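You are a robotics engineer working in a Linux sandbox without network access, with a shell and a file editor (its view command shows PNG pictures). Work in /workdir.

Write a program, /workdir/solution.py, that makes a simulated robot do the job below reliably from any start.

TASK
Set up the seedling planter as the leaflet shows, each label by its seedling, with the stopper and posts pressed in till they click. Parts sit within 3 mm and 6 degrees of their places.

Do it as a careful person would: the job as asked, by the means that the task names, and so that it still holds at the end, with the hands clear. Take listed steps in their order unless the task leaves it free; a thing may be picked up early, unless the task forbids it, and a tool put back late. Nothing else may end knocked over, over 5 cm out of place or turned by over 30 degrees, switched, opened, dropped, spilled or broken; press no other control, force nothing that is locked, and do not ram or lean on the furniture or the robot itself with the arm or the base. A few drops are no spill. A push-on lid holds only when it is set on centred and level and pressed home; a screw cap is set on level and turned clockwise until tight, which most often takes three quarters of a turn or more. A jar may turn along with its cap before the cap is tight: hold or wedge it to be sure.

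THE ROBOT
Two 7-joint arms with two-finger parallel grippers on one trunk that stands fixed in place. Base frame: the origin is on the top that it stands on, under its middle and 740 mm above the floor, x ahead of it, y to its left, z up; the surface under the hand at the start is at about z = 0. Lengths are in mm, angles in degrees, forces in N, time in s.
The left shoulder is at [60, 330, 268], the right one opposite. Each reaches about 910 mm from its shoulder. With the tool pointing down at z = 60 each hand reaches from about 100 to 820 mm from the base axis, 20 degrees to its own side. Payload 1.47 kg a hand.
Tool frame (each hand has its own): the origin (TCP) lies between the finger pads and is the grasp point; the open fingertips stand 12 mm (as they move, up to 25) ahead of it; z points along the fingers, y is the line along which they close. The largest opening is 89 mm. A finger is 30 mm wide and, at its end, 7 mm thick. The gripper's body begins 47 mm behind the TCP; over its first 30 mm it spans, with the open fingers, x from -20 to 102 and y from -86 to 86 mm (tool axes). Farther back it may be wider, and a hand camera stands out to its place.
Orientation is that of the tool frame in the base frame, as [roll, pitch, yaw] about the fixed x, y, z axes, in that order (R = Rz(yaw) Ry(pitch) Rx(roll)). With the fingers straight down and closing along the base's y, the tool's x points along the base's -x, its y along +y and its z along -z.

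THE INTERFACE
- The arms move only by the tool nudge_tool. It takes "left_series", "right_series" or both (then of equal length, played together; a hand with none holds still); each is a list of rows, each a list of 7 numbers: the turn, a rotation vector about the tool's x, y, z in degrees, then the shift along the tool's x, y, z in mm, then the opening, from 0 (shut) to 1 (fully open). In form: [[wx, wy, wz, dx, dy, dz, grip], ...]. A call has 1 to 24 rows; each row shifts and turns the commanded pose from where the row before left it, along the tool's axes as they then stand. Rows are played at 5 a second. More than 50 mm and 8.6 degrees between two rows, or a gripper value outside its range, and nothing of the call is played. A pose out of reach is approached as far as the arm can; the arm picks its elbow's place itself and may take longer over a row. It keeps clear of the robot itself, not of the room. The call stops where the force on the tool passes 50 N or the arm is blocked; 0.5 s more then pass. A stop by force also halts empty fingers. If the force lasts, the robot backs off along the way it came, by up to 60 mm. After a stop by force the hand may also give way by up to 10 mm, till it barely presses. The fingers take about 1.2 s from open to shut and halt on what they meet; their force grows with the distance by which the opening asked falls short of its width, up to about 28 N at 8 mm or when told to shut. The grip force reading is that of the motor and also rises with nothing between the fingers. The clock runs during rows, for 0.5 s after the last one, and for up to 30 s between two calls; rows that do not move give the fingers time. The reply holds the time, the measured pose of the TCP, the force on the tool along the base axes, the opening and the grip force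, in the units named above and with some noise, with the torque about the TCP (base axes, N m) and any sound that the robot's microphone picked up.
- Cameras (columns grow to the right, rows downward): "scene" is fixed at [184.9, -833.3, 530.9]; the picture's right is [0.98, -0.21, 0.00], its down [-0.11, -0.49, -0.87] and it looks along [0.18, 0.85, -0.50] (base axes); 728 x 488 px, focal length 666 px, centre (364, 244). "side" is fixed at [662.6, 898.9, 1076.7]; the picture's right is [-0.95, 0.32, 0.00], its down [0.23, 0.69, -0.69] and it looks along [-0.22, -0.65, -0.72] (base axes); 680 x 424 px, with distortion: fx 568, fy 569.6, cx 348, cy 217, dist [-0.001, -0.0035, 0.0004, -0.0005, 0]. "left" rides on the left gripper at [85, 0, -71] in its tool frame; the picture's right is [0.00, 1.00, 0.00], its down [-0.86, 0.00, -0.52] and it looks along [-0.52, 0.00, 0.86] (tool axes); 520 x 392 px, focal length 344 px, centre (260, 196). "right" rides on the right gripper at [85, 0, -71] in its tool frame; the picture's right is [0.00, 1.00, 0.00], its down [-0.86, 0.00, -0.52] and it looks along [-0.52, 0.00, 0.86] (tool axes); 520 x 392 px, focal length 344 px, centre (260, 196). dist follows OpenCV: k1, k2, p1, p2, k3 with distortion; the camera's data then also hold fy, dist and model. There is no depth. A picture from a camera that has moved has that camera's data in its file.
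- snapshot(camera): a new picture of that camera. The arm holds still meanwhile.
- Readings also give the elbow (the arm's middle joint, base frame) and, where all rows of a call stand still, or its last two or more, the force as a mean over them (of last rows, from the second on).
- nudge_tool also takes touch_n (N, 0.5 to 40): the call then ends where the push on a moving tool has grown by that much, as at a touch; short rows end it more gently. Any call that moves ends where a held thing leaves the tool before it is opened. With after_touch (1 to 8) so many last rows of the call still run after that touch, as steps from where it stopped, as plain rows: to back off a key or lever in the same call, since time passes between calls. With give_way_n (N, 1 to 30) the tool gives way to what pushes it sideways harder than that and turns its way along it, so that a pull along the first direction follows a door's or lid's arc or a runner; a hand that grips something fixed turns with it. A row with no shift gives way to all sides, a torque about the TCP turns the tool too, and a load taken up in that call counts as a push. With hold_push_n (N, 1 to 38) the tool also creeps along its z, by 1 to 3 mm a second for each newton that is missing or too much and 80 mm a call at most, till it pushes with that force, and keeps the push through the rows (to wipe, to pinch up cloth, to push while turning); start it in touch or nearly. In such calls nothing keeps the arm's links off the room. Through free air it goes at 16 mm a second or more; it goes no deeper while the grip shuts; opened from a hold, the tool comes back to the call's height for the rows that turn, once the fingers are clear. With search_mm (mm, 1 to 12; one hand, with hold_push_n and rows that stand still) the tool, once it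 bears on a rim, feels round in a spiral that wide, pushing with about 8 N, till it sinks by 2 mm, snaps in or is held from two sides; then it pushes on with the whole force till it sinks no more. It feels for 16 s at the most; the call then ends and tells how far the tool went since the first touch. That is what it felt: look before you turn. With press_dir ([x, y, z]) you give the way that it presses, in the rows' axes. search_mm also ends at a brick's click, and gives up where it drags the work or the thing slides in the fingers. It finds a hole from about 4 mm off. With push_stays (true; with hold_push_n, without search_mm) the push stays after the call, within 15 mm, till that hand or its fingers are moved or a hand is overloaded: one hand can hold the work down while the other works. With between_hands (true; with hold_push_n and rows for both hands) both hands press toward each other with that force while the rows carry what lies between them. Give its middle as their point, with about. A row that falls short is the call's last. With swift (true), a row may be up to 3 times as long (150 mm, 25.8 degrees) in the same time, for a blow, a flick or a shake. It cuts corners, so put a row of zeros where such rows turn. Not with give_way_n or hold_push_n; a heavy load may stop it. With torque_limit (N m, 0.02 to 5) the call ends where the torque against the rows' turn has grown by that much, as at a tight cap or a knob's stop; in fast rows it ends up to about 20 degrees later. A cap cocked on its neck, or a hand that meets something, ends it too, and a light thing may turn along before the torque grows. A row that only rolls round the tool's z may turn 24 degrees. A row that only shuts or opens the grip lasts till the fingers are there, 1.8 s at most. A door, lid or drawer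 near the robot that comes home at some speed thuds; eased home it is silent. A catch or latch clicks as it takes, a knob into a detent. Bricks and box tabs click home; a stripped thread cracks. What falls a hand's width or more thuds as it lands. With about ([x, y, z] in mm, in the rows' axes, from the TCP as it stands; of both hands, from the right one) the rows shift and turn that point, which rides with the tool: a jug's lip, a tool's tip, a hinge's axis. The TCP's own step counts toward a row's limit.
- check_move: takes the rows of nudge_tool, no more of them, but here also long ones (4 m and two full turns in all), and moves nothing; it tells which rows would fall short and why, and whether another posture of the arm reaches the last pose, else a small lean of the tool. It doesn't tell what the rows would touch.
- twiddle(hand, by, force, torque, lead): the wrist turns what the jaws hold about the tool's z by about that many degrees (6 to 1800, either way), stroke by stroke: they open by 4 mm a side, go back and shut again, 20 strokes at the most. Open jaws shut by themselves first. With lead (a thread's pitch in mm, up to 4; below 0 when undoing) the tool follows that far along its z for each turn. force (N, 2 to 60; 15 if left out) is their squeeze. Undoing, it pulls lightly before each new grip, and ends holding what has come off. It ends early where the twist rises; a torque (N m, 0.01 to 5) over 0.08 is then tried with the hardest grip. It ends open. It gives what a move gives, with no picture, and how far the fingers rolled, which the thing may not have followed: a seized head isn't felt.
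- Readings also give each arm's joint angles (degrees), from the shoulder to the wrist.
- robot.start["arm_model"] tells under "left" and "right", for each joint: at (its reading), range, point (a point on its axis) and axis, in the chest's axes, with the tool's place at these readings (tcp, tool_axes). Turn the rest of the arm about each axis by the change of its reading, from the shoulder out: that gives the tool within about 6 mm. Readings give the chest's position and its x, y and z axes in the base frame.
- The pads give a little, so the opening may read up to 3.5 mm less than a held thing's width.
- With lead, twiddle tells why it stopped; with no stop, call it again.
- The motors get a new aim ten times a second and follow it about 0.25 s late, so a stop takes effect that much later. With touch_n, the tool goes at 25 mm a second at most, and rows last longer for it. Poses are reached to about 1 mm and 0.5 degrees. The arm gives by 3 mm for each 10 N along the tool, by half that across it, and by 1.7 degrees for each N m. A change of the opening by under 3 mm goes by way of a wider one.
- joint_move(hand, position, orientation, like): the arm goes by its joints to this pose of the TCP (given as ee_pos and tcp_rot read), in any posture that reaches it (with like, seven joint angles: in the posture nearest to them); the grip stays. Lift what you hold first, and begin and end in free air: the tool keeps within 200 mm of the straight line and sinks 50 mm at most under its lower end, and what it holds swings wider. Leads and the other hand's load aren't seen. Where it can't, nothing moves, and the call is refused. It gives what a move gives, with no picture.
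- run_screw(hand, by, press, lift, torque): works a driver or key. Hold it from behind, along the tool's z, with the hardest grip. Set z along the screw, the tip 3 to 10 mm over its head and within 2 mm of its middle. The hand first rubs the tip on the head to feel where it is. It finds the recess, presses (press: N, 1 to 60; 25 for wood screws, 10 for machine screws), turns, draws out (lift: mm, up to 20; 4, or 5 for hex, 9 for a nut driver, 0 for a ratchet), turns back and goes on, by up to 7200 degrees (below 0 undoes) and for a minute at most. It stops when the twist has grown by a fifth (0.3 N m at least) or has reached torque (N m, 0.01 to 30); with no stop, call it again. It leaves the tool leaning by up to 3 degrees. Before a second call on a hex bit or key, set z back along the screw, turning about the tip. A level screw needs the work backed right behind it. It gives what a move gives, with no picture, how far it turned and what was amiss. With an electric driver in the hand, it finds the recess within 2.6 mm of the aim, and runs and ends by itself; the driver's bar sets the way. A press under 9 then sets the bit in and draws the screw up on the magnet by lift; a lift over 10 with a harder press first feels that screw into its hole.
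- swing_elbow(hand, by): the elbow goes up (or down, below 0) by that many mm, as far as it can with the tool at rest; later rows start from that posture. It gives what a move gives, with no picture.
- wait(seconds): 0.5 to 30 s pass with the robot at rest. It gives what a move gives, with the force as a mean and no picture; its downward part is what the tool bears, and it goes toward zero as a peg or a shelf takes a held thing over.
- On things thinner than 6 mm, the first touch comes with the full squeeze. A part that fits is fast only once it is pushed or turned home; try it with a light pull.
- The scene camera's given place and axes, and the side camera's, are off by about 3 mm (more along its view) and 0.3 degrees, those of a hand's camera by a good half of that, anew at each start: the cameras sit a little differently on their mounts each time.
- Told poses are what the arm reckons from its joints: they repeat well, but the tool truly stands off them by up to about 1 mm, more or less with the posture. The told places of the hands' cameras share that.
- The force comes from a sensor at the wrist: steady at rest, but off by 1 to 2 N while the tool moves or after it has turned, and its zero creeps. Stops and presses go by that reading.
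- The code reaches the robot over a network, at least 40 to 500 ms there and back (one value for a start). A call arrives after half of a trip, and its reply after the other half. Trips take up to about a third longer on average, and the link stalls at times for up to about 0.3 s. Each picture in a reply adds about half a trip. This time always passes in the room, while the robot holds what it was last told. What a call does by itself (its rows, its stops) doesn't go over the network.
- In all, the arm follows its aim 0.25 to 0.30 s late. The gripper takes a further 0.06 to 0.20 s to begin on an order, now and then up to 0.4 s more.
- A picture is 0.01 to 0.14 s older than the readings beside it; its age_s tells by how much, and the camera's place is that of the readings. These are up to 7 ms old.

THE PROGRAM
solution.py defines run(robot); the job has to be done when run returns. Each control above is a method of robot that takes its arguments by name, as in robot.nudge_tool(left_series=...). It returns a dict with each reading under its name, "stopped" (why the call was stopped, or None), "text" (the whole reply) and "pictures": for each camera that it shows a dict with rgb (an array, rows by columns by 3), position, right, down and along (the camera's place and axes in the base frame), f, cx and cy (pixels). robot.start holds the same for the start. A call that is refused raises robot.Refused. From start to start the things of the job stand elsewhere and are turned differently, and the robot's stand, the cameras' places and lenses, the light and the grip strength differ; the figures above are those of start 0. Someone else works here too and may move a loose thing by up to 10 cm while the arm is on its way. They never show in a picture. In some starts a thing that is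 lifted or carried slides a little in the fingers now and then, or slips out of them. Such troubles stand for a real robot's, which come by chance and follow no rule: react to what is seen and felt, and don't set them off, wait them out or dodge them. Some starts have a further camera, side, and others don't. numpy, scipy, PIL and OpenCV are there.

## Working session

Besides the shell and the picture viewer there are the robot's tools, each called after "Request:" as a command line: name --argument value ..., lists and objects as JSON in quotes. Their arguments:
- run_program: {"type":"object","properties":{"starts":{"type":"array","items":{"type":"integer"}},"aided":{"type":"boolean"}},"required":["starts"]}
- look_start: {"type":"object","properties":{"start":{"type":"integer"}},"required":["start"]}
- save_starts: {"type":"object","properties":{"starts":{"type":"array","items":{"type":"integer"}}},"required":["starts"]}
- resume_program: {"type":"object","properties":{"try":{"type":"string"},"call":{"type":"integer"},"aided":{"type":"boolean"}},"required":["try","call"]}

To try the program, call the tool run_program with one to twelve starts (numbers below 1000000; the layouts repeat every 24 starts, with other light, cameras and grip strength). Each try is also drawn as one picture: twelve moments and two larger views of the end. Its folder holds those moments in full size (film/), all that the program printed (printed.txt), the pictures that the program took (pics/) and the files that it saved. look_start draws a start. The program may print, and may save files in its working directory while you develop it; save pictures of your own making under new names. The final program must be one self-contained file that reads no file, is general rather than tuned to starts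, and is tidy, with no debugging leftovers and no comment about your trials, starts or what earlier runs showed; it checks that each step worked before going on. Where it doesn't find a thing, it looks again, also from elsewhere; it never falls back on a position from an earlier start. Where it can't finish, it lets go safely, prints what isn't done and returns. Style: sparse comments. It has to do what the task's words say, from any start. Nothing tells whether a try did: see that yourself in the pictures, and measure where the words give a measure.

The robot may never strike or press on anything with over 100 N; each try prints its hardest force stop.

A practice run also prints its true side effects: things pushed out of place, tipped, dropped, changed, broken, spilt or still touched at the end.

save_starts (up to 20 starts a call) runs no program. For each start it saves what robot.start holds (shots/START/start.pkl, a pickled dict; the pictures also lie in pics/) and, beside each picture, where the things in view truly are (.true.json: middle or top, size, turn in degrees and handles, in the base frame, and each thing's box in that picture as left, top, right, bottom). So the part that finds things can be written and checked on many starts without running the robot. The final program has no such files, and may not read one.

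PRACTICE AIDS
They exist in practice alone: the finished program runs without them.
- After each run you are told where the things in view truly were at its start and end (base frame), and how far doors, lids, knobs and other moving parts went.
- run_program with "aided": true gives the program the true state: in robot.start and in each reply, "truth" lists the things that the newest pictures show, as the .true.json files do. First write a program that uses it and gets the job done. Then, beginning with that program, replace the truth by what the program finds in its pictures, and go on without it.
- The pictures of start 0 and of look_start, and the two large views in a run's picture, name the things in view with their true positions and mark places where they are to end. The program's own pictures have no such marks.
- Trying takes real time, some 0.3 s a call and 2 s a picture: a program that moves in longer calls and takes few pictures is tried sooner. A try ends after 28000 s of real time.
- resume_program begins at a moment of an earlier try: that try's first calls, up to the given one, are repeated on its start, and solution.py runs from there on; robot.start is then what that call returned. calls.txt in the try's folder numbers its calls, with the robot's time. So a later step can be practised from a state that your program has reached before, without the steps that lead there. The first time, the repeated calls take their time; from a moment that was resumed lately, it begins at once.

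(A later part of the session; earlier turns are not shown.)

Request:
run_program --starts '[140,141,142,143,144,145,146,147,148,149]' --aided false

```text
start 140: the program ran to its end; ended at 851 s after 598 calls; force stops 0; side effects: none; picture: runs/020_start140/film.png
truly, at the start (base frame, mm): planter trough middle [292.0, 279.0, 38.0], turned -85.0 degrees; planter deck middle [465.0, 428.0, 11.0], turned 86.0 degrees; net cup middle [141.0, 127.0, 26.0], turned -93.0 degrees; basil seedling middle [345.0, -85.0, 44.0], turned -101.0 degrees; basil label middle [429.0, -55.0, 26.0], turned -110.0 degrees; net cup middle [334.0, -275.0, 26.0], turned 40.0 degrees; radish seedling middle [256.0, -91.0, 44.0], turned 147.0 degrees; radish label middle [484.0, 95.0, 26.0], turned -110.0 degrees; net cup middle [169.0, -184.0, 26.0], turned 80.0 degrees; squash seedling middle [355.0, 37.0, 44.0], turned 67.0 degrees; squash label middle [457.0, 20.0, 26.0], turned -110.0 degrees; grow light bar middle [66.0, 574.0, 10.0], turned 59.0 degrees; filler stopper middle [242.0, 713.0, 12.0], turned 103.0 degrees; lamp post middle [299.0, 639.0, 95.0], turned -88.0 degrees; lamp post middle [364.0, 641.0, 95.0], turned -88.0 degrees; label holder middle [457.0, 20.0, 9.0], turned -110.0 degrees
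truly, at the end (base frame, mm): planter trough middle [292.0, 279.0, 38.0], turned -85.0 degrees; planter deck middle [292.0, 279.0, 69.0], turned -85.0 degrees; net cup middle [296.0, 376.0, 54.0], turned -88.0 degrees; basil seedling middle [296.0, 376.0, 76.0], turned -66.0 degrees; basil label middle [245.0, 372.0, 88.0], turned -85.0 degrees; net cup middle [302.0, 301.0, 54.0], turned 47.0 degrees; radish seedling middle [302.0, 301.0, 76.0], turned 152.0 degrees; radish label middle [252.0, 297.0, 88.0], turned -85.0 degrees; net cup middle [308.0, 228.0, 54.0], turned -156.0 degrees; squash seedling middle [308.0, 228.0, 76.0], turned 73.0 degrees; squash label middle [258.0, 223.0, 88.0], turned -85.0 degrees; grow light bar middle [293.0, 279.0, 233.0], turned -85.0 degrees; filler stopper middle [314.0, 166.0, 71.0], turned -72.0 degrees; lamp post middle [277.0, 435.0, 151.0], turned -100.0 degrees; lamp post middle [306.0, 123.0, 151.0], turned -130.0 degrees

start 141: the program ran to its end; ended at 636 s after 308 calls; force stops 1, the hardest at 50 N; side effects: planter cup1 is still touched; picture: runs/020_start141/film.png
truly, at the start (base frame, mm): planter trough middle [290.0, -67.0, 38.0], turned 96.0 degrees; planter deck middle [438.0, 25.0, 11.0], turned 89.0 degrees; net cup middle [416.0, -230.0, 26.0], turned -67.0 degrees; basil seedling middle [162.0, -260.0, 44.0], turned 42.0 degrees; basil label middle [415.0, -512.0, 26.0], turned -107.0 degrees; net cup middle [61.0, -132.0, 26.0], turned -50.0 degrees; radish seedling middle [232.0, -469.0, 44.0], turned 6.0 degrees; radish label middle [462.0, -359.0, 26.0], turned -107.0 degrees; net cup middle [121.0, -484.0, 26.0], turned 151.0 degrees; squash seedling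 middle [162.0, -189.0, 44.0], turned -86.0 degrees; squash label middle [438.0, -436.0, 26.0], turned -107.0 degrees; grow light bar middle [174.0, 49.0, 10.0], turned 91.0 degrees; filler stopper middle [175.0, 331.0, 12.0], turned -2.0 degrees; lamp post middle [319.0, 272.0, 95.0], turned -122.0 degrees; lamp post middle [374.0, 238.0, 95.0], turned -122.0 degrees; leaflet middle [635.0, -227.0, 133.0], turned -83.0 degrees
truly, at the end (base frame, mm): planter trough middle [290.0, -67.0, 38.0], turned 96.0 degrees; planter deck middle [291.0, -67.0, 69.0], turned 96.0 degrees; net cup middle [416.0, -230.0, 26.0], turned -67.0 degrees; basil seedling middle [162.0, -260.0, 44.0], turned 42.0 degrees; basil label middle [415.0, -512.0, 26.0], turned -107.0 degrees; net cup middle [583.0, 75.0, 151.0], turned -175.0 degrees; radish seedling middle [232.0, -469.0, 44.0], turned 6.0 degrees; radish label middle [462.0, -359.0, 26.0], turned -107.0 degrees; net cup middle [289.0, -164.0, 54.0], turned -144.0 degrees; squash seedling middle [162.0, -189.0, 44.0], turned -86.0 degrees; squash label middle [438.0, -436.0, 26.0], turned -107.0 degrees; grow light bar middle [174.0, 49.0, 10.0], turned 91.0 degrees; filler stopper middle [267.0, 45.0, 71.0], turned -86.0 degrees; lamp post middle [319.0, 272.0, 95.0], turned -122.0 degrees; lamp post middle [374.0, 238.0, 95.0], turned -122.0 degrees; leaflet middle [635.0, -227.0, 133.0], turned -83.0 degrees

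start 142: the program ran to its end; ended at 916 s after 569 calls; force stops 0; side effects: none; picture: runs/020_start142/film.png
truly, at the start (base frame, mm): planter trough middle [352.0, -95.0, 38.0], turned -83.0 degrees; planter deck middle [329.0, 194.0, 11.0], turned 0.0 degrees; net cup middle [358.0, -626.0, 26.0], turned -57.0 degrees; basil seedling middle [303.0, -313.0, 44.0], turned 71.0 degrees; basil label middle [433.0, -520.0, 26.0], turned -96.0 degrees; net cup middle [247.0, -442.0, 26.0], turned -145.0 degrees; radish seedling middle [363.0, -458.0, 44.0], turned 30.0 degrees; radish label middle [451.0, -361.0, 26.0], turned -96.0 degrees; net cup middle [133.0, -483.0, 26.0], turned 30.0 degrees; squash seedling middle [332.0, -384.0, 44.0], turned 153.0 degrees; squash label middle [442.0, -441.0, 26.0], turned -96.0 degrees; grow light bar middle [219.0, -150.0, 10.0], turned 87.0 degrees; filler stopper middle [185.0, 328.0, 12.0], turned 126.0 degrees; lamp post middle [359.0, 332.0, 95.0], turned -93.0 degrees; lamp post middle [424.0, 328.0, 95.0], turned -93.0 degrees; label holder middle [442.0, -441.0, 9.0], turned -96.0 degrees
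truly, at the end (base frame, mm): planter trough middle [351.0, -95.0, 38.0], turned -82.0 degrees; planter deck middle [351.0, -94.0, 69.0], turned -82.0 degrees; net cup middle [350.0, 3.0, 54.0], turned -6.0 degrees; basil seedling middle [350.0, 3.0, 76.0], turned 33.0 degrees; basil label middle [300.0, -3.0, 88.0], turned -83.0 degrees; net cup middle [370.0, -145.0, 54.0], turned 176.0 degrees; radish seedling middle [360.0, -72.0, 76.0], turned -172.0 degrees; radish label middle [310.0, -78.0, 88.0], turned -82.0 degrees; net cup middle [360.0, -71.0, 54.0], turned 98.0 degrees; squash seedling middle [370.0, -145.0, 76.0], turned -65.0 degrees; squash label middle [320.0, -152.0, 88.0], turned -83.0 degrees; grow light bar middle [351.0, -95.0, 233.0], turned 98.0 degrees; filler stopper middle [377.0, -206.0, 71.0], turned -121.0 degrees; lamp post middle [330.0, 60.0, 151.0], turned -127.0 degrees; lamp post middle [371.0, -251.0, 151.0], turned -158.0 degrees

start 143: the program ran to its end; ended at 794 s after 571 calls; force stops 0; side effects: none; picture: runs/020_start143/film.png
truly, at the start (base frame, mm): planter trough middle [191.0, -90.0, 38.0], turned -78.0 degrees; planter deck middle [401.0, 173.0, 11.0], turned 1.0 degrees; net cup middle [104.0, -496.0, 26.0], turned 79.0 degrees; basil seedling middle [283.0, -417.0, 44.0], turned 59.0 degrees; basil label middle [428.0, -491.0, 26.0], turned -91.0 degrees; net cup middle [338.0, -103.0, 26.0], turned -4.0 degrees; radish seedling middle [465.0, -596.0, 44.0], turned 164.0 degrees; radish label middle [433.0, -331.0, 26.0], turned -91.0 degrees; net cup middle [523.0, -437.0, 26.0], turned -67.0 degrees; squash seedling middle [346.0, -395.0, 44.0], turned 148.0 degrees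; squash label middle [431.0, -411.0, 26.0], turned -91.0 degrees; grow light bar middle [454.0, -108.0, 10.0], turned -102.0 degrees; filler stopper middle [210.0, 279.0, 12.0], turned -34.0 degrees; lamp post middle [373.0, 311.0, 95.0], turned -84.0 degrees; lamp post middle [438.0, 318.0, 95.0], turned -84.0 degrees; leaflet middle [666.0, -163.0, 133.0], turned -90.0 degrees
truly, at the end (base frame, mm): planter trough middle [191.0, -90.0, 38.0], turned -78.0 degrees; planter deck middle [191.0, -90.0, 69.0], turned -78.0 degrees; net cup middle [214.0, -139.0, 54.0], turned 165.0 degrees; basil seedling middle [183.0, 9.0, 76.0], turned 85.0 degrees; basil label middle [134.0, -2.0, 88.0], turned -78.0 degrees; net cup middle [183.0, 8.0, 54.0], turned 7.0 degrees; radish seedling middle [198.0, -66.0, 76.0], turned -48.0 degrees; radish label middle [149.0, -76.0, 88.0], turned -78.0 degrees; net cup middle [198.0, -66.0, 54.0], turned -41.0 degrees; squash seedling middle [213.0, -139.0, 76.0], turned -111.0 degrees; squash label middle [164.0, -149.0, 88.0], turned -78.0 degrees; grow light bar middle [191.0, -89.0, 233.0], turned -78.0 degrees; filler stopper middle [225.0, -199.0, 71.0], turned -7.0 degrees; lamp post middle [160.0, 64.0, 151.0], turned -109.0 degrees; lamp post middle [223.0, -243.0, 151.0], turned -48.0 degrees

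start 144: the program ran to its end; ended at 880 s after 628 calls; force stops 0; side effects: none; picture: runs/020_start144/film.png
truly, at the start (base frame, mm): planter trough middle [345.0, 38.0, 38.0], turned -95.0 degrees; planter deck middle [492.0, 318.0, 11.0], turned -2.0 degrees; net cup middle [485.0, 48.0, 26.0], turned 75.0 degrees; basil seedling middle [276.0, -304.0, 44.0], turned 119.0 degrees; basil label middle [435.0, -376.0, 26.0], turned -90.0 degrees; net cup middle [198.0, -191.0, 26.0], turned 169.0 degrees; radish seedling middle [362.0, -389.0, 44.0], turned -13.0 degrees; radish label middle [436.0, -216.0, 26.0], turned -90.0 degrees; net cup middle [531.0, -228.0, 26.0], turned 79.0 degrees; squash seedling middle [266.0, -215.0, 44.0], turned -92.0 degrees; squash label middle [435.0, -296.0, 26.0], turned -90.0 degrees; grow light bar middle [191.0, 53.0, 10.0], turned -94.0 degrees; filler stopper middle [254.0, 402.0, 12.0], turned -116.0 degrees; lamp post middle [358.0, 447.0, 95.0], turned -84.0 degrees; lamp post middle [423.0, 454.0, 95.0], turned -84.0 degrees; label holder middle [435.0, -296.0, 9.0], turned -90.0 degrees
truly, at the end (base frame, mm): planter trough middle [345.0, 38.0, 38.0], turned -95.0 degrees; planter deck middle [345.0, 37.0, 69.0], turned -94.0 degrees; net cup middle [354.0, -17.0, 54.0], turned 71.0 degrees; basil seedling middle [365.0, 133.0, 76.0], turned 86.0 degrees; basil label middle [315.0, 137.0, 88.0], turned -94.0 degrees; net cup middle [359.0, 58.0, 54.0], turned 149.0 degrees; radish seedling middle [360.0, 58.0, 76.0], turned 73.0 degrees; radish label middle [309.0, 62.0, 88.0], turned -94.0 degrees; net cup middle [365.0, 132.0, 54.0], turned 29.0 degrees; squash seedling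 middle [354.0, -16.0, 76.0], turned -65.0 degrees; squash label middle [303.0, -13.0, 88.0], turned -95.0 degrees; grow light bar middle [345.0, 38.0, 233.0], turned -95.0 degrees; filler stopper middle [348.0, -78.0, 71.0], turned 105.0 degrees; lamp post middle [358.0, 194.0, 151.0], turned -109.0 degrees; lamp post middle [333.0, -119.0, 151.0], turned -125.0 degrees

start 145: the program ran to its end; ended at 1050 s after 743 calls; force stops 0; side effects: none; picture: runs/020_start145/film.png
truly, at the start (base frame, mm): planter trough middle [335.0, 97.0, 38.0], turned -93.0 degrees; planter deck middle [260.0, 404.0, 11.0], turned -1.0 degrees; net cup middle [462.0, -43.0, 26.0], turned 104.0 degrees; basil seedling middle [362.0, -228.0, 44.0], turned 126.0 degrees; basil label middle [545.0, -284.0, 26.0], turned -61.0 degrees; net cup middle [459.0, 53.0, 26.0], turned -58.0 degrees; radish seedling middle [390.0, -303.0, 44.0], turned 160.0 degrees; radish label middle [468.0, -144.0, 26.0], turned -61.0 degrees; net cup middle [151.0, -187.0, 26.0], turned 167.0 degrees; squash seedling middle [235.0, -168.0, 44.0], turned -125.0 degrees; squash label middle [506.0, -214.0, 26.0], turned -61.0 degrees; grow light bar middle [177.0, 74.0, 10.0], turned -92.0 degrees; filler stopper middle [238.0, 537.0, 12.0], turned 47.0 degrees; lamp post middle [395.0, 525.0, 95.0], turned -106.0 degrees; lamp post middle [458.0, 508.0, 95.0], turned -106.0 degrees; leaflet middle [623.0, 125.0, 133.0], turned -86.0 degrees
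truly, at the end (base frame, mm): planter trough middle [335.0, 97.0, 38.0], turned -93.0 degrees; planter deck middle [335.0, 99.0, 69.0], turned -93.0 degrees; net cup middle [352.0, 194.0, 54.0], turned 147.0 degrees; basil seedling middle [353.0, 194.0, 76.0], turned 88.0 degrees; basil label middle [302.0, 198.0, 88.0], turned -93.0 degrees; net cup middle [347.0, 120.0, 54.0], turned -76.0 degrees; radish seedling middle [347.0, 120.0, 76.0], turned -113.0 degrees; radish label middle [298.0, 123.0, 88.0], turned -93.0 degrees; net cup middle [344.0, 44.0, 54.0], turned 120.0 degrees; squash seedling middle [344.0, 44.0, 76.0], turned 127.0 degrees; squash label middle [294.0, 48.0, 88.0], turned -93.0 degrees; grow light bar middle [335.0, 97.0, 233.0], turned -93.0 degrees; filler stopper middle [340.0, -16.0, 71.0], turned -60.0 degrees; lamp post middle [344.0, 254.0, 151.0], turned -138.0 degrees; lamp post middle [327.0, -59.0, 151.0], turned -143.0 degrees

start 146: the program ran to its end; ended at 1073 s after 681 calls; force stops 0; side effects: none; picture: runs/020_start146/film.png
truly, at the start (base frame, mm): planter trough middle [370.0, 109.0, 38.0], turned -87.0 degrees; planter deck middle [371.0, 366.0, 11.0], turned -2.0 degrees; net cup middle [506.0, 116.0, 26.0], turned -162.0 degrees; basil seedling middle [358.0, -236.0, 44.0], turned -128.0 degrees; basil label middle [493.0, -306.0, 26.0], turned -99.0 degrees; net cup middle [99.0, 123.0, 26.0], turned 176.0 degrees; radish seedling middle [346.0, -338.0, 44.0], turned -94.0 degrees; radish label middle [518.0, -148.0, 26.0], turned -99.0 degrees; net cup middle [34.0, -173.0, 26.0], turned 78.0 degrees; squash seedling middle [362.0, -126.0, 44.0], turned 75.0 degrees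; squash label middle [505.0, -227.0, 26.0], turned -99.0 degrees; grow light bar middle [230.0, 83.0, 10.0], turned -88.0 degrees; filler stopper middle [153.0, 478.0, 12.0], turned 138.0 degrees; lamp post middle [298.0, 467.0, 95.0], turned -91.0 degrees; lamp post middle [363.0, 466.0, 95.0], turned -91.0 degrees; label holder middle [505.0, -227.0, 9.0], turned -99.0 degrees
truly, at the end (base frame, mm): planter trough middle [370.0, 109.0, 38.0], turned -87.0 degrees; planter deck middle [370.0, 108.0, 69.0], turned -87.0 degrees; net cup middle [377.0, 205.0, 54.0], turned -160.0 degrees; basil seedling middle [378.0, 205.0, 76.0], turned -125.0 degrees; basil label middle [327.0, 203.0, 88.0], turned -87.0 degrees; net cup middle [381.0, 131.0, 54.0], turned 133.0 degrees; radish seedling middle [381.0, 130.0, 76.0], turned -2.0 degrees; radish label middle [331.0, 128.0, 88.0], turned -87.0 degrees; net cup middle [386.0, 55.0, 54.0], turned -54.0 degrees; squash seedling middle [386.0, 55.0, 76.0], turned 80.0 degrees; squash label middle [335.0, 53.0, 88.0], turned -87.0 degrees; grow light bar middle [370.0, 109.0, 233.0], turned -87.0 degrees; filler stopper middle [389.0, -5.0, 71.0], turned 46.0 degrees; lamp post middle [361.0, 265.0, 151.0], turned -149.0 degrees; lamp post middle [378.0, -48.0, 151.0], turned -117.0 degrees

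start 147: the program ran to its end; ended at 937 s after 577 calls; force stops 0; side effects: none; picture: runs/020_start147/film.png
truly, at the start (base frame, mm): planter trough middle [338.0, 313.0, 38.0], turned -85.0 degrees; planter deck middle [441.0, 587.0, 11.0], turned -2.0 degrees; net cup middle [288.0, 86.0, 26.0], turned -114.0 degrees; basil seedling middle [376.0, -60.0, 44.0], turned -154.0 degrees; basil label middle [501.0, -127.0, 26.0], turned -82.0 degrees; net cup middle [76.0, 155.0, 26.0], turned -123.0 degrees; radish seedling middle [166.0, -135.0, 44.0], turned -26.0 degrees; radish label middle [479.0, 31.0, 26.0], turned -82.0 degrees; net cup middle [256.0, -47.0, 26.0], turned -115.0 degrees; squash seedling middle [355.0, 63.0, 44.0], turned 178.0 degrees; squash label middle [490.0, -48.0, 26.0], turned -82.0 degrees; grow light bar middle [206.0, 294.0, 10.0], turned -87.0 degrees; filler stopper middle [201.0, 705.0, 12.0], turned 110.0 degrees; lamp post middle [411.0, 708.0, 95.0], turned -79.0 degrees; lamp post middle [474.0, 721.0, 95.0], turned -79.0 degrees; label holder middle [490.0, -48.0, 9.0], turned -82.0 degrees
truly, at the end (base frame, mm): planter trough middle [336.0, 314.0, 38.0], turned -86.0 degrees; planter deck middle [336.0, 315.0, 69.0], turned -86.0 degrees; net cup middle [353.0, 263.0, 54.0], turned -50.0 degrees; basil seedling middle [341.0, 413.0, 76.0], turned -121.0 degrees; basil label middle [291.0, 409.0, 88.0], turned -86.0 degrees; net cup middle [347.0, 337.0, 54.0], turned -74.0 degrees; radish seedling middle [347.0, 338.0, 76.0], turned -53.0 degrees; radish label middle [297.0, 334.0, 88.0], turned -86.0 degrees; net cup middle [342.0, 412.0, 54.0], turned -52.0 degrees; squash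 seedling middle [352.0, 263.0, 76.0], turned -177.0 degrees; squash label middle [302.0, 259.0, 88.0], turned -86.0 degrees; grow light bar middle [336.0, 313.0, 233.0], turned -86.0 degrees; filler stopper middle [357.0, 202.0, 71.0], turned -51.0 degrees; lamp post middle [324.0, 470.0, 151.0], turned -115.0 degrees; lamp post middle [347.0, 157.0, 151.0], turned -116.0 degrees

start 148: the program ran to its end; ended at 1113 s after 729 calls; force stops 0; side effects: none; picture: runs/020_start148/film.png
truly, at the start (base frame, mm): planter trough middle [362.0, 98.0, 38.0], turned -90.0 degrees; planter deck middle [425.0, 341.0, 11.0], turned 2.0 degrees; net cup middle [477.0, -50.0, 26.0], turned 84.0 degrees; basil seedling middle [268.0, -102.0, 44.0], turned 1.0 degrees; basil label middle [450.0, -287.0, 26.0], turned -93.0 degrees; net cup middle [540.0, -292.0, 26.0], turned -4.0 degrees; radish seedling middle [367.0, -216.0, 44.0], turned 110.0 degrees; radish label middle [458.0, -127.0, 26.0], turned -93.0 degrees; net cup middle [90.0, -216.0, 26.0], turned -51.0 degrees; squash seedling middle [348.0, -132.0, 44.0], turned -159.0 degrees; squash label middle [454.0, -207.0, 26.0], turned -93.0 degrees; grow light bar middle [162.0, 34.0, 10.0], turned 100.0 degrees; filler stopper middle [188.0, 497.0, 12.0], turned -128.0 degrees; lamp post middle [349.0, 498.0, 95.0], turned -74.0 degrees; lamp post middle [411.0, 515.0, 95.0], turned -74.0 degrees; label holder middle [454.0, -207.0, 9.0], turned -93.0 degrees
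truly, at the end (base frame, mm): planter trough middle [362.0, 98.0, 38.0], turned -90.0 degrees; planter deck middle [362.0, 98.0, 69.0], turned -91.0 degrees; net cup middle [374.0, 45.0, 54.0], turned 68.0 degrees; basil seedling middle [375.0, 195.0, 76.0], turned -47.0 degrees; basil label middle [325.0, 195.0, 88.0], turned 89.0 degrees; net cup middle [375.0, 195.0, 54.0], turned -8.0 degrees; radish seedling middle [375.0, 120.0, 76.0], turned 109.0 degrees; radish label middle [324.0, 121.0, 88.0], turned -91.0 degrees; net cup middle [375.0, 120.0, 54.0], turned -119.0 degrees; squash seedling middle [374.0, 45.0, 76.0], turned -159.0 degrees; squash label middle [323.0, 45.0, 88.0], turned -91.0 degrees; grow light bar middle [362.0, 97.0, 233.0], turned 90.0 degrees; filler stopper middle [373.0, -16.0, 71.0], turned 112.0 degrees; lamp post middle [364.0, 255.0, 151.0], turned -120.0 degrees; lamp post middle [361.0, -59.0, 151.0], turned -135.0 degrees

start 149: the program ran to its end; ended at 850 s after 619 calls; force stops 0; side effects: none; picture: runs/020_start149/film.png
truly, at the start (base frame, mm): planter trough middle [357.0, -31.0, 38.0], turned -58.0 degrees; planter deck middle [364.0, 235.0, 11.0], turned -1.0 degrees; net cup middle [395.0, -540.0, 26.0], turned 158.0 degrees; basil seedling middle [391.0, -260.0, 44.0], turned 62.0 degrees; basil label middle [483.0, -465.0, 26.0], turned -100.0 degrees; net cup middle [31.0, -209.0, 26.0], turned 111.0 degrees; radish seedling middle [345.0, -444.0, 44.0], turned -171.0 degrees; radish label middle [512.0, -308.0, 26.0], turned -100.0 degrees; net cup middle [192.0, -467.0, 26.0], turned 167.0 degrees; squash seedling middle [323.0, -324.0, 44.0], turned -84.0 degrees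; squash label middle [498.0, -387.0, 26.0], turned -100.0 degrees; grow light bar middle [145.0, -27.0, 10.0], turned 97.0 degrees; filler stopper middle [200.0, 402.0, 12.0], turned 76.0 degrees; lamp post middle [375.0, 343.0, 95.0], turned -84.0 degrees; lamp post middle [440.0, 349.0, 95.0], turned -84.0 degrees; leaflet middle [697.0, 49.0, 133.0], turned -86.0 degrees
truly, at the end (base frame, mm): planter trough middle [357.0, -31.0, 38.0], turned -58.0 degrees; planter deck middle [356.0, -30.0, 69.0], turned -58.0 degrees; net cup middle [315.0, 58.0, 54.0], turned -126.0 degrees; basil seedling middle [315.0, 59.0, 76.0], turned 51.0 degrees; basil label middle [272.0, 32.0, 88.0], turned -58.0 degrees; net cup middle [395.0, -68.0, 54.0], turned 8.0 degrees; radish seedling middle [356.0, -4.0, 76.0], turned -3.0 degrees; radish label middle [312.0, -32.0, 88.0], turned -58.0 degrees; net cup middle [355.0, -5.0, 54.0], turned -132.0 degrees; squash seedling middle [395.0, -68.0, 76.0], turned 7.0 degrees; squash label middle [352.0, -95.0, 88.0], turned -58.0 degrees; grow light bar middle [357.0, -31.0, 233.0], turned 122.0 degrees; filler stopper middle [427.0, -120.0, 71.0], turned -12.0 degrees; lamp post middle [273.0, 102.0, 151.0], turned -133.0 degrees; lamp post middle [441.0, -164.0, 151.0], turned -133.0 degrees
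```

```bash
cd /workdir; python3 st2.py 020 | cut -c1-330; n=$(grep -n "PLAN .* CUP" runs/020_start141/printed.txt | sed -n 2p | cut -d: -f1); sed -n "$((n)),\$p" runs/020_start141/printed.txt | grep -v "^ *$" | sed 's/T\[.*\] o/ o/' | cut -c1-300 | uniq | head -50
```

```text
020_start140
   light bar : Pll <it does not go in.>
020_start141
   end Pll <net cup slipped out.> S46=1.28 z28 t84 P- Qw52 <net cup is not where it wa> S69=1.49 z25 t83 P- Qw52 Prl <arm was blocked; commanded> Prl <arm was blocked (hand on s> Prl <arm was blocked (hand on s> Prl <arm was blocked (hand on s> Prl <arm was blocked (hand on s> Prl <arm was blocked (hand on s> Prl <arm was blocke
020_start142
   net cup : Prr <net cup is not where it wa> S57=1.84 z26 t0 Prr
020_start143
020_start144
   squash label : Prr <slipped out.> S116=1.68 z25 t0 Prr S147=1.2 z87 t1
020_start145
   basil seedling : Prr <basil seedling slipped out> S75=1.52 z44 t0 Prr
   light bar : Prr <it does not go in.> <it does not go in.>
020_start146
   light bar : Prr <slipped out.> S155=1.89 z10 t0 Prr
020_start147
   light bar : Pll <it does not go in.>
020_start148
   net cup : Prr <net cup is not where it wa> S47=1.57 z26 t1 Pll
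   basil label : Prr <slipped out.> S117=1.74 z16 t145 P- Qw40 <is not between fingers.> S139=1.68 z13 t127 Prl S174=1.45 z88 t1
020_start149
   light bar : Pll <slipped out.> S145=1.36 z10 t0 Pll
PLAN 40 CUP left c12 g0 w52 r73 t0 left c7 g0 w52 r6 t0
  # 323.1 nudge l 1x[0. 0. 0. 0. 0. 0.] g70  -> [70.2, 720.1, 440.5] [-179.9, 0.2, 87.8] F[0.0, 0.3, 0.1]  o70.5/0.1  
  # 325.5 joint r [ 380.7 -488.9  311.3]  -> [380.4, -489.5, 311.8] [-178.9, 7.3, -32.7] F[0.4, 0.3, -0.3]  o62.3/0.1 [-28. -17.   0. 120.   2.  85.   5.] 
  # 327.8 joint r [  70. -720.  440.]  -> [69.1, -719.8, 440.2] [-179.8, 0.0, -88.2] F[0.4, 0.3, -0.2]  o62.3/0.1 [-85. -13.  -3.  96.  -1.  98.   0.] 
  # 330.8 joint l [441.5 540.8 357.4]  -> [440.6, 541.7, 357.9] [-179.7, 0.0, -11.2] F[0.0, -0.1, 0.5]  o70.5/0.1 [-28.  -8.  -1. 105.  -0.  84. -40.] 
  # 333.9 joint l [456.3  96.7 268.8]  -> [456.4, 97.7, 268.6] [179.8, 0.1, -110.6] F[0.0, 0.5, 0.0]  o70.5/0.1 [ 31.  -3.  -0. 114.  -0.  70. -80.] 
  # 336.1 joint l [  61.4 -132.3  181. ]  -> [61.8, -131.0, 181.0] [179.9, -0.1, 150.4] F[-0.5, 1.3, -0.6]  o70.5/0.0 [  90.    1.   -0.  123.    0.   55. -120.] 
  # 337.5 wait l []  -> [61.8, -131.1, 181.6] [-180.0, -0.1, 150.5] F[-0.1, 1.1, -0.8]  o70.5/0.0  
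PIC 29 left call 183
FIT 41 measure CUP [29] 2 [-0.7  0.4 -0.1] [-0. -0.  0.] 0.72 34
  # 339.6 nudge l 3x[ 0.1 -0.1 -0.   0.5 -1.4 51.4] g70  -> [60.8, -132.8, 129.7] [-180.0, -0.1, 150.5] F[-0.2, 0.6, -0.5]  o70.5/0.0  
  # 342.5 nudge l 6x[ 0.  0.  0. -0. -0. 30.] g70 {'touch_n': 5} -> [60.4, -133.6, 100.2] [-179.8, 0.0, 150.5] F[-0.1, -0.1, 0.0]  o70.5/0.1  
  # 343.9 wait l []  -> [60.4, -133.5, 100.1] [-179.8, 0.0, 150.5] F[-0.2, -0.1, 0.0]  o70.5/0.1  
PIC 30 left call 187
FIT 42 measure CUP [30] 2 [ 0.3  0.  -0.3] [ 0. -0.  0.] 0.86 44
  # 346.2 nudge l 4x[-0.2  0.   0.1  0.3  1.8 17.8] g70 {'touch_n': 5} -> [61.5, -131.8, 81.5] [-179.8, 0.0, 150.5] F[0.0, 0.0, 0.0]  o70.5/0.0  
  # 348.1 nudge l 5x[ 0.  0.  0. -0. -0. 18.] g70 {'touch_n': 3} -> [61.5, -132.2, 63.9] [-179.8, 0.0, 150.5] F[-0.1, 0.0, 0.4]  o70.5/0.0  
  # 350.4 nudge l 1x[0. 0. 0. 0. 0. 0.] g0  -> [61.5, -132.1, 64.2] [-179.8, 0.0, 150.5] F[0.0, 0.2, 0.3]  o51.9/27.4  
  # 352.3 nudge l 5x[ -0.   0.   0.   0.   0. -20.] g0  -> [61.3, -131.5, 84.1] [-179.8, 0.0, 150.5] F[0.2, 0.1, -0.4]  o51.9/27.3  
  # 354.6 nudge l 7x[  0.    0.    0.    0.    0.  -96.2] g0  -> [60.9, -131.6, 180.3] [179.9, -0.1, 150.5] F[0.3, 0.2, -0.4]  o51.9/28.0  
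  # 357.4 joint l [  61.4 -132.3  181. ]  -> [60.8, -132.6, 180.9] [179.9, -0.1, 150.5] F[0.1, 0.1, -0.2]  o51.9/27.6 [  86.    2.    4.  123.    0.   55. -120.] 
  # 360.4 joint l [456.3  96.7 268.8]  -> [456.2, 96.3, 268.7] [179.7, 0.2, -110.5] F[0.6, -0.8, 0.5]  o51.9/27.4 [ 32.  -3.  -2. 114.  -0.  70. -80.] 
  # 363.5 joint l [441.5 540.8 357.4]  -> [441.7, 539.7, 357.1] [-179.8, 0.3, -11.6] F[0.6, -0.9, 0.7]  o51.3/25.5 [-26.  -8.  -2. 104.  -1.  84. -40.] 
  # 366.5 joint l [ 70.4 720.4 441.6]  -> [70.7, 720.2, 441.0] [-179.9, 0.0, 87.5] F[0.5, -0.8, 0.7]  o51.3/25.4 [-83. -13.  -4.  95.  -1.  98.   0.] 
  # 368.8 joint l [405.9 601.  358.6]  -> [407.0, 600.7, 358.0] [-179.7, 0.0, 60.6] F[0.5, -0.8, 0.7]  o51.3/25.0 [-36.  -7.  -2. 103.  -0.  84.  23.] 
  # 370.4 joint l [517.  231.5 270.3]  -> [502.4, 439.6, 317.7] [180.0, 1.0, 46.8] F[4.3, -12.0, -1.2]  o11.3/1.3 [ -9.  -4.  -5. 106.   0.  78.  33.] ['heard: thud, thud', 'stopped (left hand): the held thing left the tool; the commanded pose is now the measured one']
  # 372.2 nudge l 1x[0. 0. 0. 0. 0. 0.] g22  -> [499.2, 451.6, 319.8] [-179.6, 0.4, 48.4] F[0.7, -0.8, 0.9]  o22.0/0.0  
Setting the net cup: the net cup slipped out.
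  # 373.9 nudge l 4x[  0.   -0.   -0.   -0.2  -0.2 -30. ] g22  -> [498.9, 451.5, 349.5] [-179.6, 0.3, 48.4] F[0.6, -0.9, 1.0]  o22.0/0.0  
  # 376.0 nudge l 1x[0. 0. 0. 0. 0. 0.] g89  -> [498.9, 451.5, 349.0] [-179.6, 0.4, 48.4] F[0.5, -1.0, 1.1]  o88.4/0.1  
  # 377.5 joint l [551.4 524.5 343.4]  -> [551.8, 524.3, 343.0] [-179.9, -8.1, 60.1] F[0.3, -0.7, 1.1]  o88.4/0.1 [-12.   5.  -8.  94.  -5.  75.  42.] 
  # 378.9 wait l []  -> [551.9, 524.3, 343.0] [-180.0, -8.2, 60.1] F[0.3, -0.8, 1.2]  o88.4/0.1  
PIC 31 left call 204
  # 382.1 joint l [587.5 389.8 343.4]  -> [588.1, 389.0, 343.7] [-179.9, -7.9, -30.2] F[0.4, -0.8, 1.5]  o88.4/0.0 [ -9.   5.   1.  94.   5.  75. -40.] 
  # 383.5 wait l []  -> [588.1, 389.3, 343.5] [180.0, -7.9, -30.0] F[0.4, -0.8, 1.2]  o88.4/0.1  
PIC 32 left call 207
  # 388.5 joint l [416.8 488.4 343.4]  -> [417.2, 488.5, 343.1] [179.9, -8.2, 150.1] F[0.1, -0.5, 0.6]  o88.4/0.1 [-19. -13.  -1. 111.  -6.  87. 131.] 
  # 389.9 wait l []  -> [417.3, 488.5, 343.1] [179.9, -8.1, 150.0] F[0.3, -0.5, 0.8]  o88.4/0.1  
PIC 33 left call 210
SEARCH 43 net cup [31, 32, 33] 0.2 [281. -90.  53.] 96 0
  # 396.3 nudge l 1x[0. 0. 0. 0. 0. 0.] g89  -> [417.3, 488.5, 343.1] [179.9, -8.1, 150.0] F[0.1, -0.4, 0.6]  o88.4/0.0  
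  # 397.7 joint l [384.6 529.3 343.4]  -> [385.3, 529.1, 343.5] [179.9, -8.0, 150.1] F[0.3, -0.3, 0.8]  o88.4/0.1 [-27. -15.  -0. 113.  -7.  86. 124.] 
  # 399.0 wait l []  -> [385.2, 529.0, 343.5] [179.9, -8.1, 150.0] F[0.4, -0.5, 0.9]  o88.4/0.0  
PIC 34 left call 214
  # 403.2 joint l [519.3 565.4 343.4]  -> [519.1, 565.2, 343.0] [179.8, -8.1, 59.9] F[0.1, -0.8, 1.2]  o88.4/0.0 [-21.   2.  -5.  98.  -4.  74.  36.] 
  # 404.6 wait l []  -> [519.1, 565.2, 342.9] [179.8, -8.1, 59.9] F[0.2, -0.7, 1.2]  o88.4/0.1  
PIC 35 left call 217
  # 408.0 joint l [555.4 430.7 343.4]  -> [555.2, 430.0, 344.0] [-179.8, -8.0, -30.2] F[0.4, -0.9, 1.3]  o88.4/0.0 [-15.   0.   1.  99.   6.  75. -45.] 
  # 409.4 wait l []  -> [555.2, 430.2, 343.7] [-179.9, -8.0, -30.0] F[0.4, -0.8, 1.2]  o88.4/0.1  
PIC 36 left call 220
```

View /workdir/runs/020_start141/film.png

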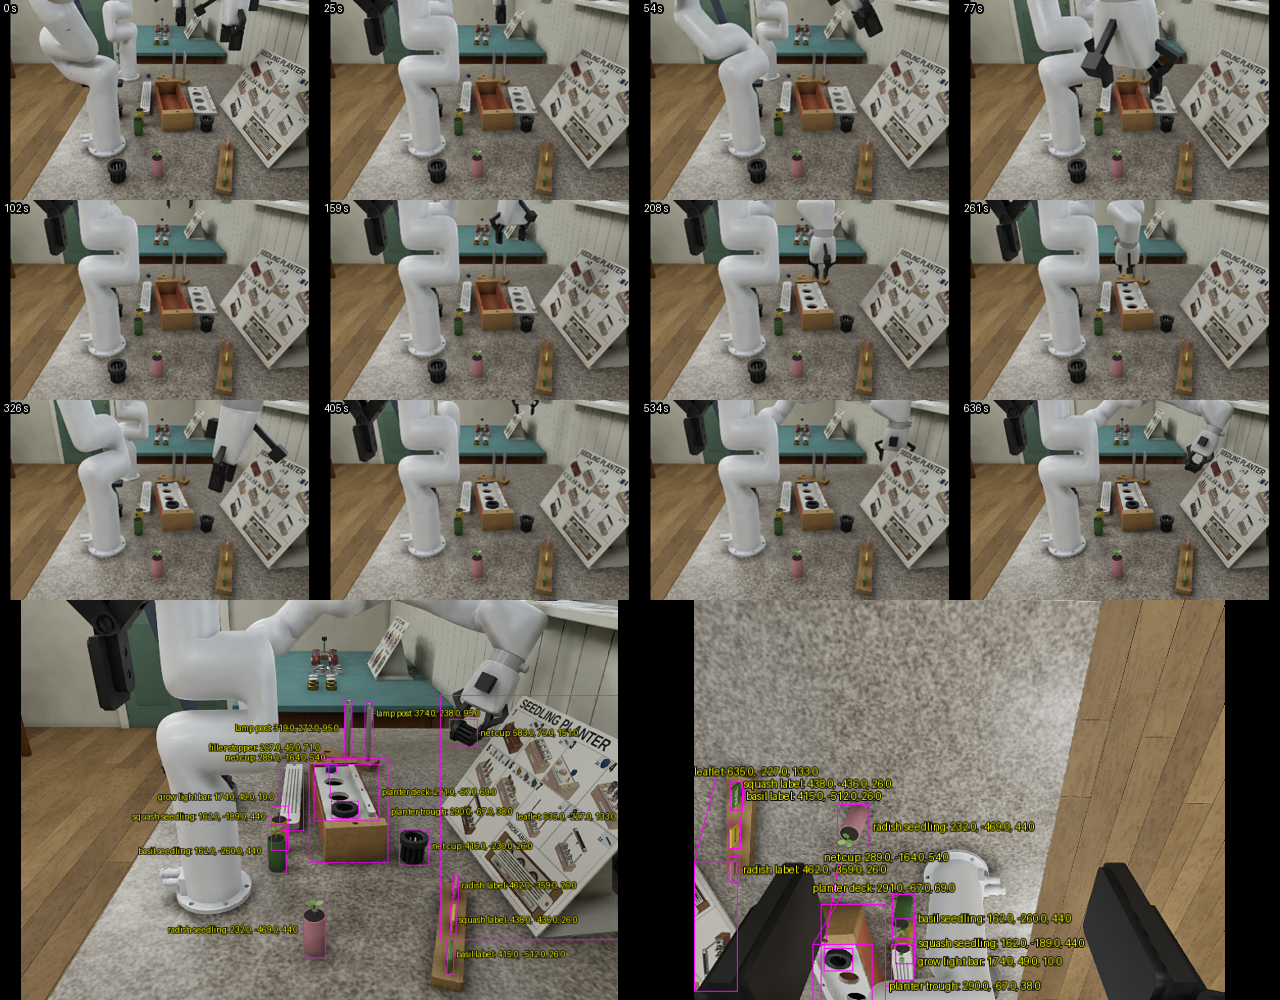

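```bash
cd /workdir && n=$(grep -n "SEARCH 46" runs/020_start141/printed.txt | cut -d: -f1); sed -n "$((n)),\$p" runs/020_start141/printed.txt | grep -v "^ *$" | grep -v "wait\|PIC" | sed 's/T\[.*\] o/ o/' | cut -c1-330 | awk 'NR<=6 || (NR>=12 && NR<=40)'; tail -4 runs/020_start141/printed.txt | cut -c1-300; ls runs/020_start141/film
```

```text
SEARCH 46 net cup [40, 41] 1.28 [646.  36.  28.] 2 84
PLAN 64 CUP None
RESCUE left c18 g27 w52 r37 t31
  # 468.2 nudge l 1x[0. 0. 0. 0. 0. 0.] g70  -> [69.9, 720.1, 440.4] [-180.0, -0.1, 88.1] F[0.8, -0.5, 0.8]  o70.5/0.0  
  # 469.9 joint r [634.2  60.5 186.2]  -> [633.9, 60.3, 186.3] [179.9, -7.9, 120.0] F[0.8, -0.1, -0.1]  o88.4/0.0 [ 31.  53.   1.  45.   7.  82. -89.] 
  # 472.0 joint r [490.8 -30.4 237.8]  -> [490.9, -30.1, 237.9] [-170.5, 1.7, 70.6] F[-0.3, 0.0, 0.2]  o88.4/0.0 [ 31.  16.   2.  94.   6.  77. -40.] 
  # 484.2 joint l [541.5 594.1 322.2]  -> [540.4, 594.9, 322.3] [169.2, 12.1, 84.6] F[0.8, -0.4, 0.7]  o70.5/0.1 [-34.  13.  -2.  87.  17.  80.  47.] 
  # 487.1 joint l [659.6  45.3 156.3]  -> [660.6, 46.0, 157.4] [-173.2, 29.7, 95.2] F[1.0, -0.5, 0.6]  o70.5/0.1 [16. 39.  0. 78. 34. 63. 94.] 
FIT 65 measure CUP [42] 1.0 [ 0.7  2.  -0.3] [-0.   0.1 -0.1] 0.61 14
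  # 491.4 nudge l 3x[ 0.4 -0.1  0.1 25.9 -0.2 42.4] g70  -> [653.7, 46.0, 107.1] [-172.6, 29.9, 95.2] F[0.9, -0.8, 0.6]  o70.5/0.0  
  # 493.5 nudge l 6x[-0.2  0.1  0.1 15.5  1.6 24.5] g70 {'touch_n': 5} -> [652.8, 47.4, 78.3] [-172.6, 29.9, 95.2] F[0.0, 0.2, 0.2]  o70.5/0.1  
FIT 66 measure CUP [43] 1.0 [ 0.5  0.4 -0.7] [-0.   0.1  1.1] 0.37 13
FIT 67 measure CUP [43] 4.0 [-0.3  0.   0.2] [ 0.  -0.  -2.1] 0.43 15
Setting the net cup: the net cup is not where it was.
  # 497.2 nudge l 4x[ -0.   -0.    0.  -14.9  -3.2 -25.8] g70  -> [652.5, 47.7, 108.7] [-172.7, 29.9, 95.2] F[-0.1, 0.2, -0.2]  o70.5/0.1  
  # 499.0 nudge l 4x[ -0.   -0.    0.  -14.9  -3.2 -25.8] g70  -> [652.5, 48.1, 138.2] [-172.7, 29.9, 95.2] F[-0.2, 0.1, 0.0]  o70.5/0.1  
  # 500.5 nudge l 1x[0. 0. 0. 0. 0. 0.] g89  -> [652.6, 48.2, 138.3] [-172.6, 29.9, 95.2] F[-0.1, 0.2, 0.0]  o88.4/0.0  
  # 502.9 joint l [623.5 124.4 343.4]  -> [623.5, 124.3, 343.4] [180.0, -7.8, 120.1] F[-0.6, 0.2, 0.2]  o88.4/0.0 [ 22.  39.   0.  41.  -5. 106. 141.] 
  # 505.9 nudge r 1x[0. 0. 0. 0. 0. 0.] g89  -> [70.0, -719.8, 439.9] [-180.0, 0.0, -88.2] F[0.4, 0.3, 0.2]  o88.4/0.0  
  # 509.2 joint l [478.4 616.5 419.9]  -> [479.5, 615.6, 420.4] [-176.1, -1.6, 103.7] F[-0.5, 0.1, 0.1]  o88.4/0.2 [-29.  13.  -5.  68.  -2. 102.  70.] 
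  # 512.5 joint l [ 70.  720.  440.5]  -> [70.6, 720.0, 440.2] [-180.0, -0.2, 88.2] F[-0.2, 0.3, 0.2]  o88.4/0.1 [-85. -13.  -3.  96.  -1.  97.   0.] 
  # 513.8 nudge l 1x[0. 0. 0. 0. 0. 0.] g89  -> [70.7, 719.9, 440.2] [-180.0, -0.2, 88.2] F[-0.4, 0.3, 0.3]  o88.4/0.1  
  # 516.8 joint l [458.7 606.4 440.2]  -> [459.3, 606.2, 439.9] [-176.0, 5.1, 122.1] F[-0.2, 0.4, 0.1]  o88.4/0.1 [-26.  12. -14.  67.   8. 106.  84.] 
  # 519.8 joint l [567.  100.1 398.5]  -> [567.9, 99.7, 398.7] [-179.9, -7.8, 150.0] F[-0.7, 0.7, -0.2]  o88.4/0.0 [ 35.  37. -27.  37.  15. 116. 168.] 
SEARCH 68 net cup [44, 45] 1.68 [645.  35.  27.] 2 83
  # 526.4 nudge l 1x[0. 0. 0. 0. 0. 0.] g89  -> [568.0, 100.2, 398.7] [-179.8, -7.8, 150.0] F[-0.5, 0.6, -0.1]  o88.4/0.1  
  # 529.0 joint l [622.1  50.4 189.6]  -> [622.4, 50.6, 190.5] [-180.0, -7.8, 150.1] F[-0.8, 0.6, 0.0]  o88.4/0.2 [ 43.  45. -29.  61.  19.  86. 168.] 
  # 533.5 joint l [663.3  61.4 189.6]  -> [663.2, 61.1, 190.5] [-179.8, -8.0, 59.9] F[-0.6, 0.0, 0.6]  o88.4/0.1 [27. 41. -1. 65. -8. 74. 89.] 
SEARCH 69 net cup [46, 47] 1.49 [645.  35.  25.] 2 83
FIT 70 review LEAFLET [44, 45] 1 [-1.1 -0.4  0.1] [0.  0.  0.1] 0.41 14
PLAN 87 CUP None
RESCUE left c19 g27 w52 r36 t31
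  # 542.2 nudge l 1x[0. 0. 0. 0. 0. 0.] g70  -> [663.2, 61.4, 190.5] [-179.8, -8.0, 60.0] F[-0.6, 0.1, 0.4]  o70.5/0.1  
  # 544.9 joint l [661.   43.9 156. ]  -> [660.5, 43.4, 155.9] [-172.0, 29.5, 95.3] F[-0.1, 0.0, 0.1]  o70.5/0.0 [16. 40.  1. 76. 34. 64. 94.] 
FIT 88 measure CUP [48] 1.0 [-0.2 -0.1 -0.2] [-0.  -0.  -0.5] 0.7 16
  # 634.5 joint l [593.5  56.3 220.4]  -> [588.8, 56.7, 167.6] [-166.6, 23.4, 51.9] F[0.0, -0.1, 0.0] T[0.01, -0.03, -0.03] o51.6/27.8 [20. 48.  1. 57. 17. 96. 68.] ['the left wrist leant on something, up to 38 N', 'hardest press of base, trunk or arm so far: 49 N', 'stops so far: 13', 'stopped (lef
  # 636.0 joint l [507.5 587.9 334.9]  -> [588.7, 75.8, 167.3] [-166.0, 23.8, 51.8] F[-0.1, -0.3, 0.1] T[0.02, -0.03, -0.03] o51.6/27.5 [18. 47.  1. 59. 16. 96. 66.] ['the left wrist leant on something, up to 39 N', 'hardest press of base, trunk or arm so far: 49 N', 'stops so far: 14, the hardest a
Not done: net cup, net cup, basil seedling, radish seedling, squash seedling, basil label, radish label, squash label, post, post, light bar.
                                                                                                                                                                                                                                                                                                            
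00_0s.png
01_25s.png
02_54s.png
03_77s.png
04_102s.png
05_159s.png
06_208s.png
07_261s.png
08_326s.png
09_405s.png
10_534s.png
11_636s.png
```

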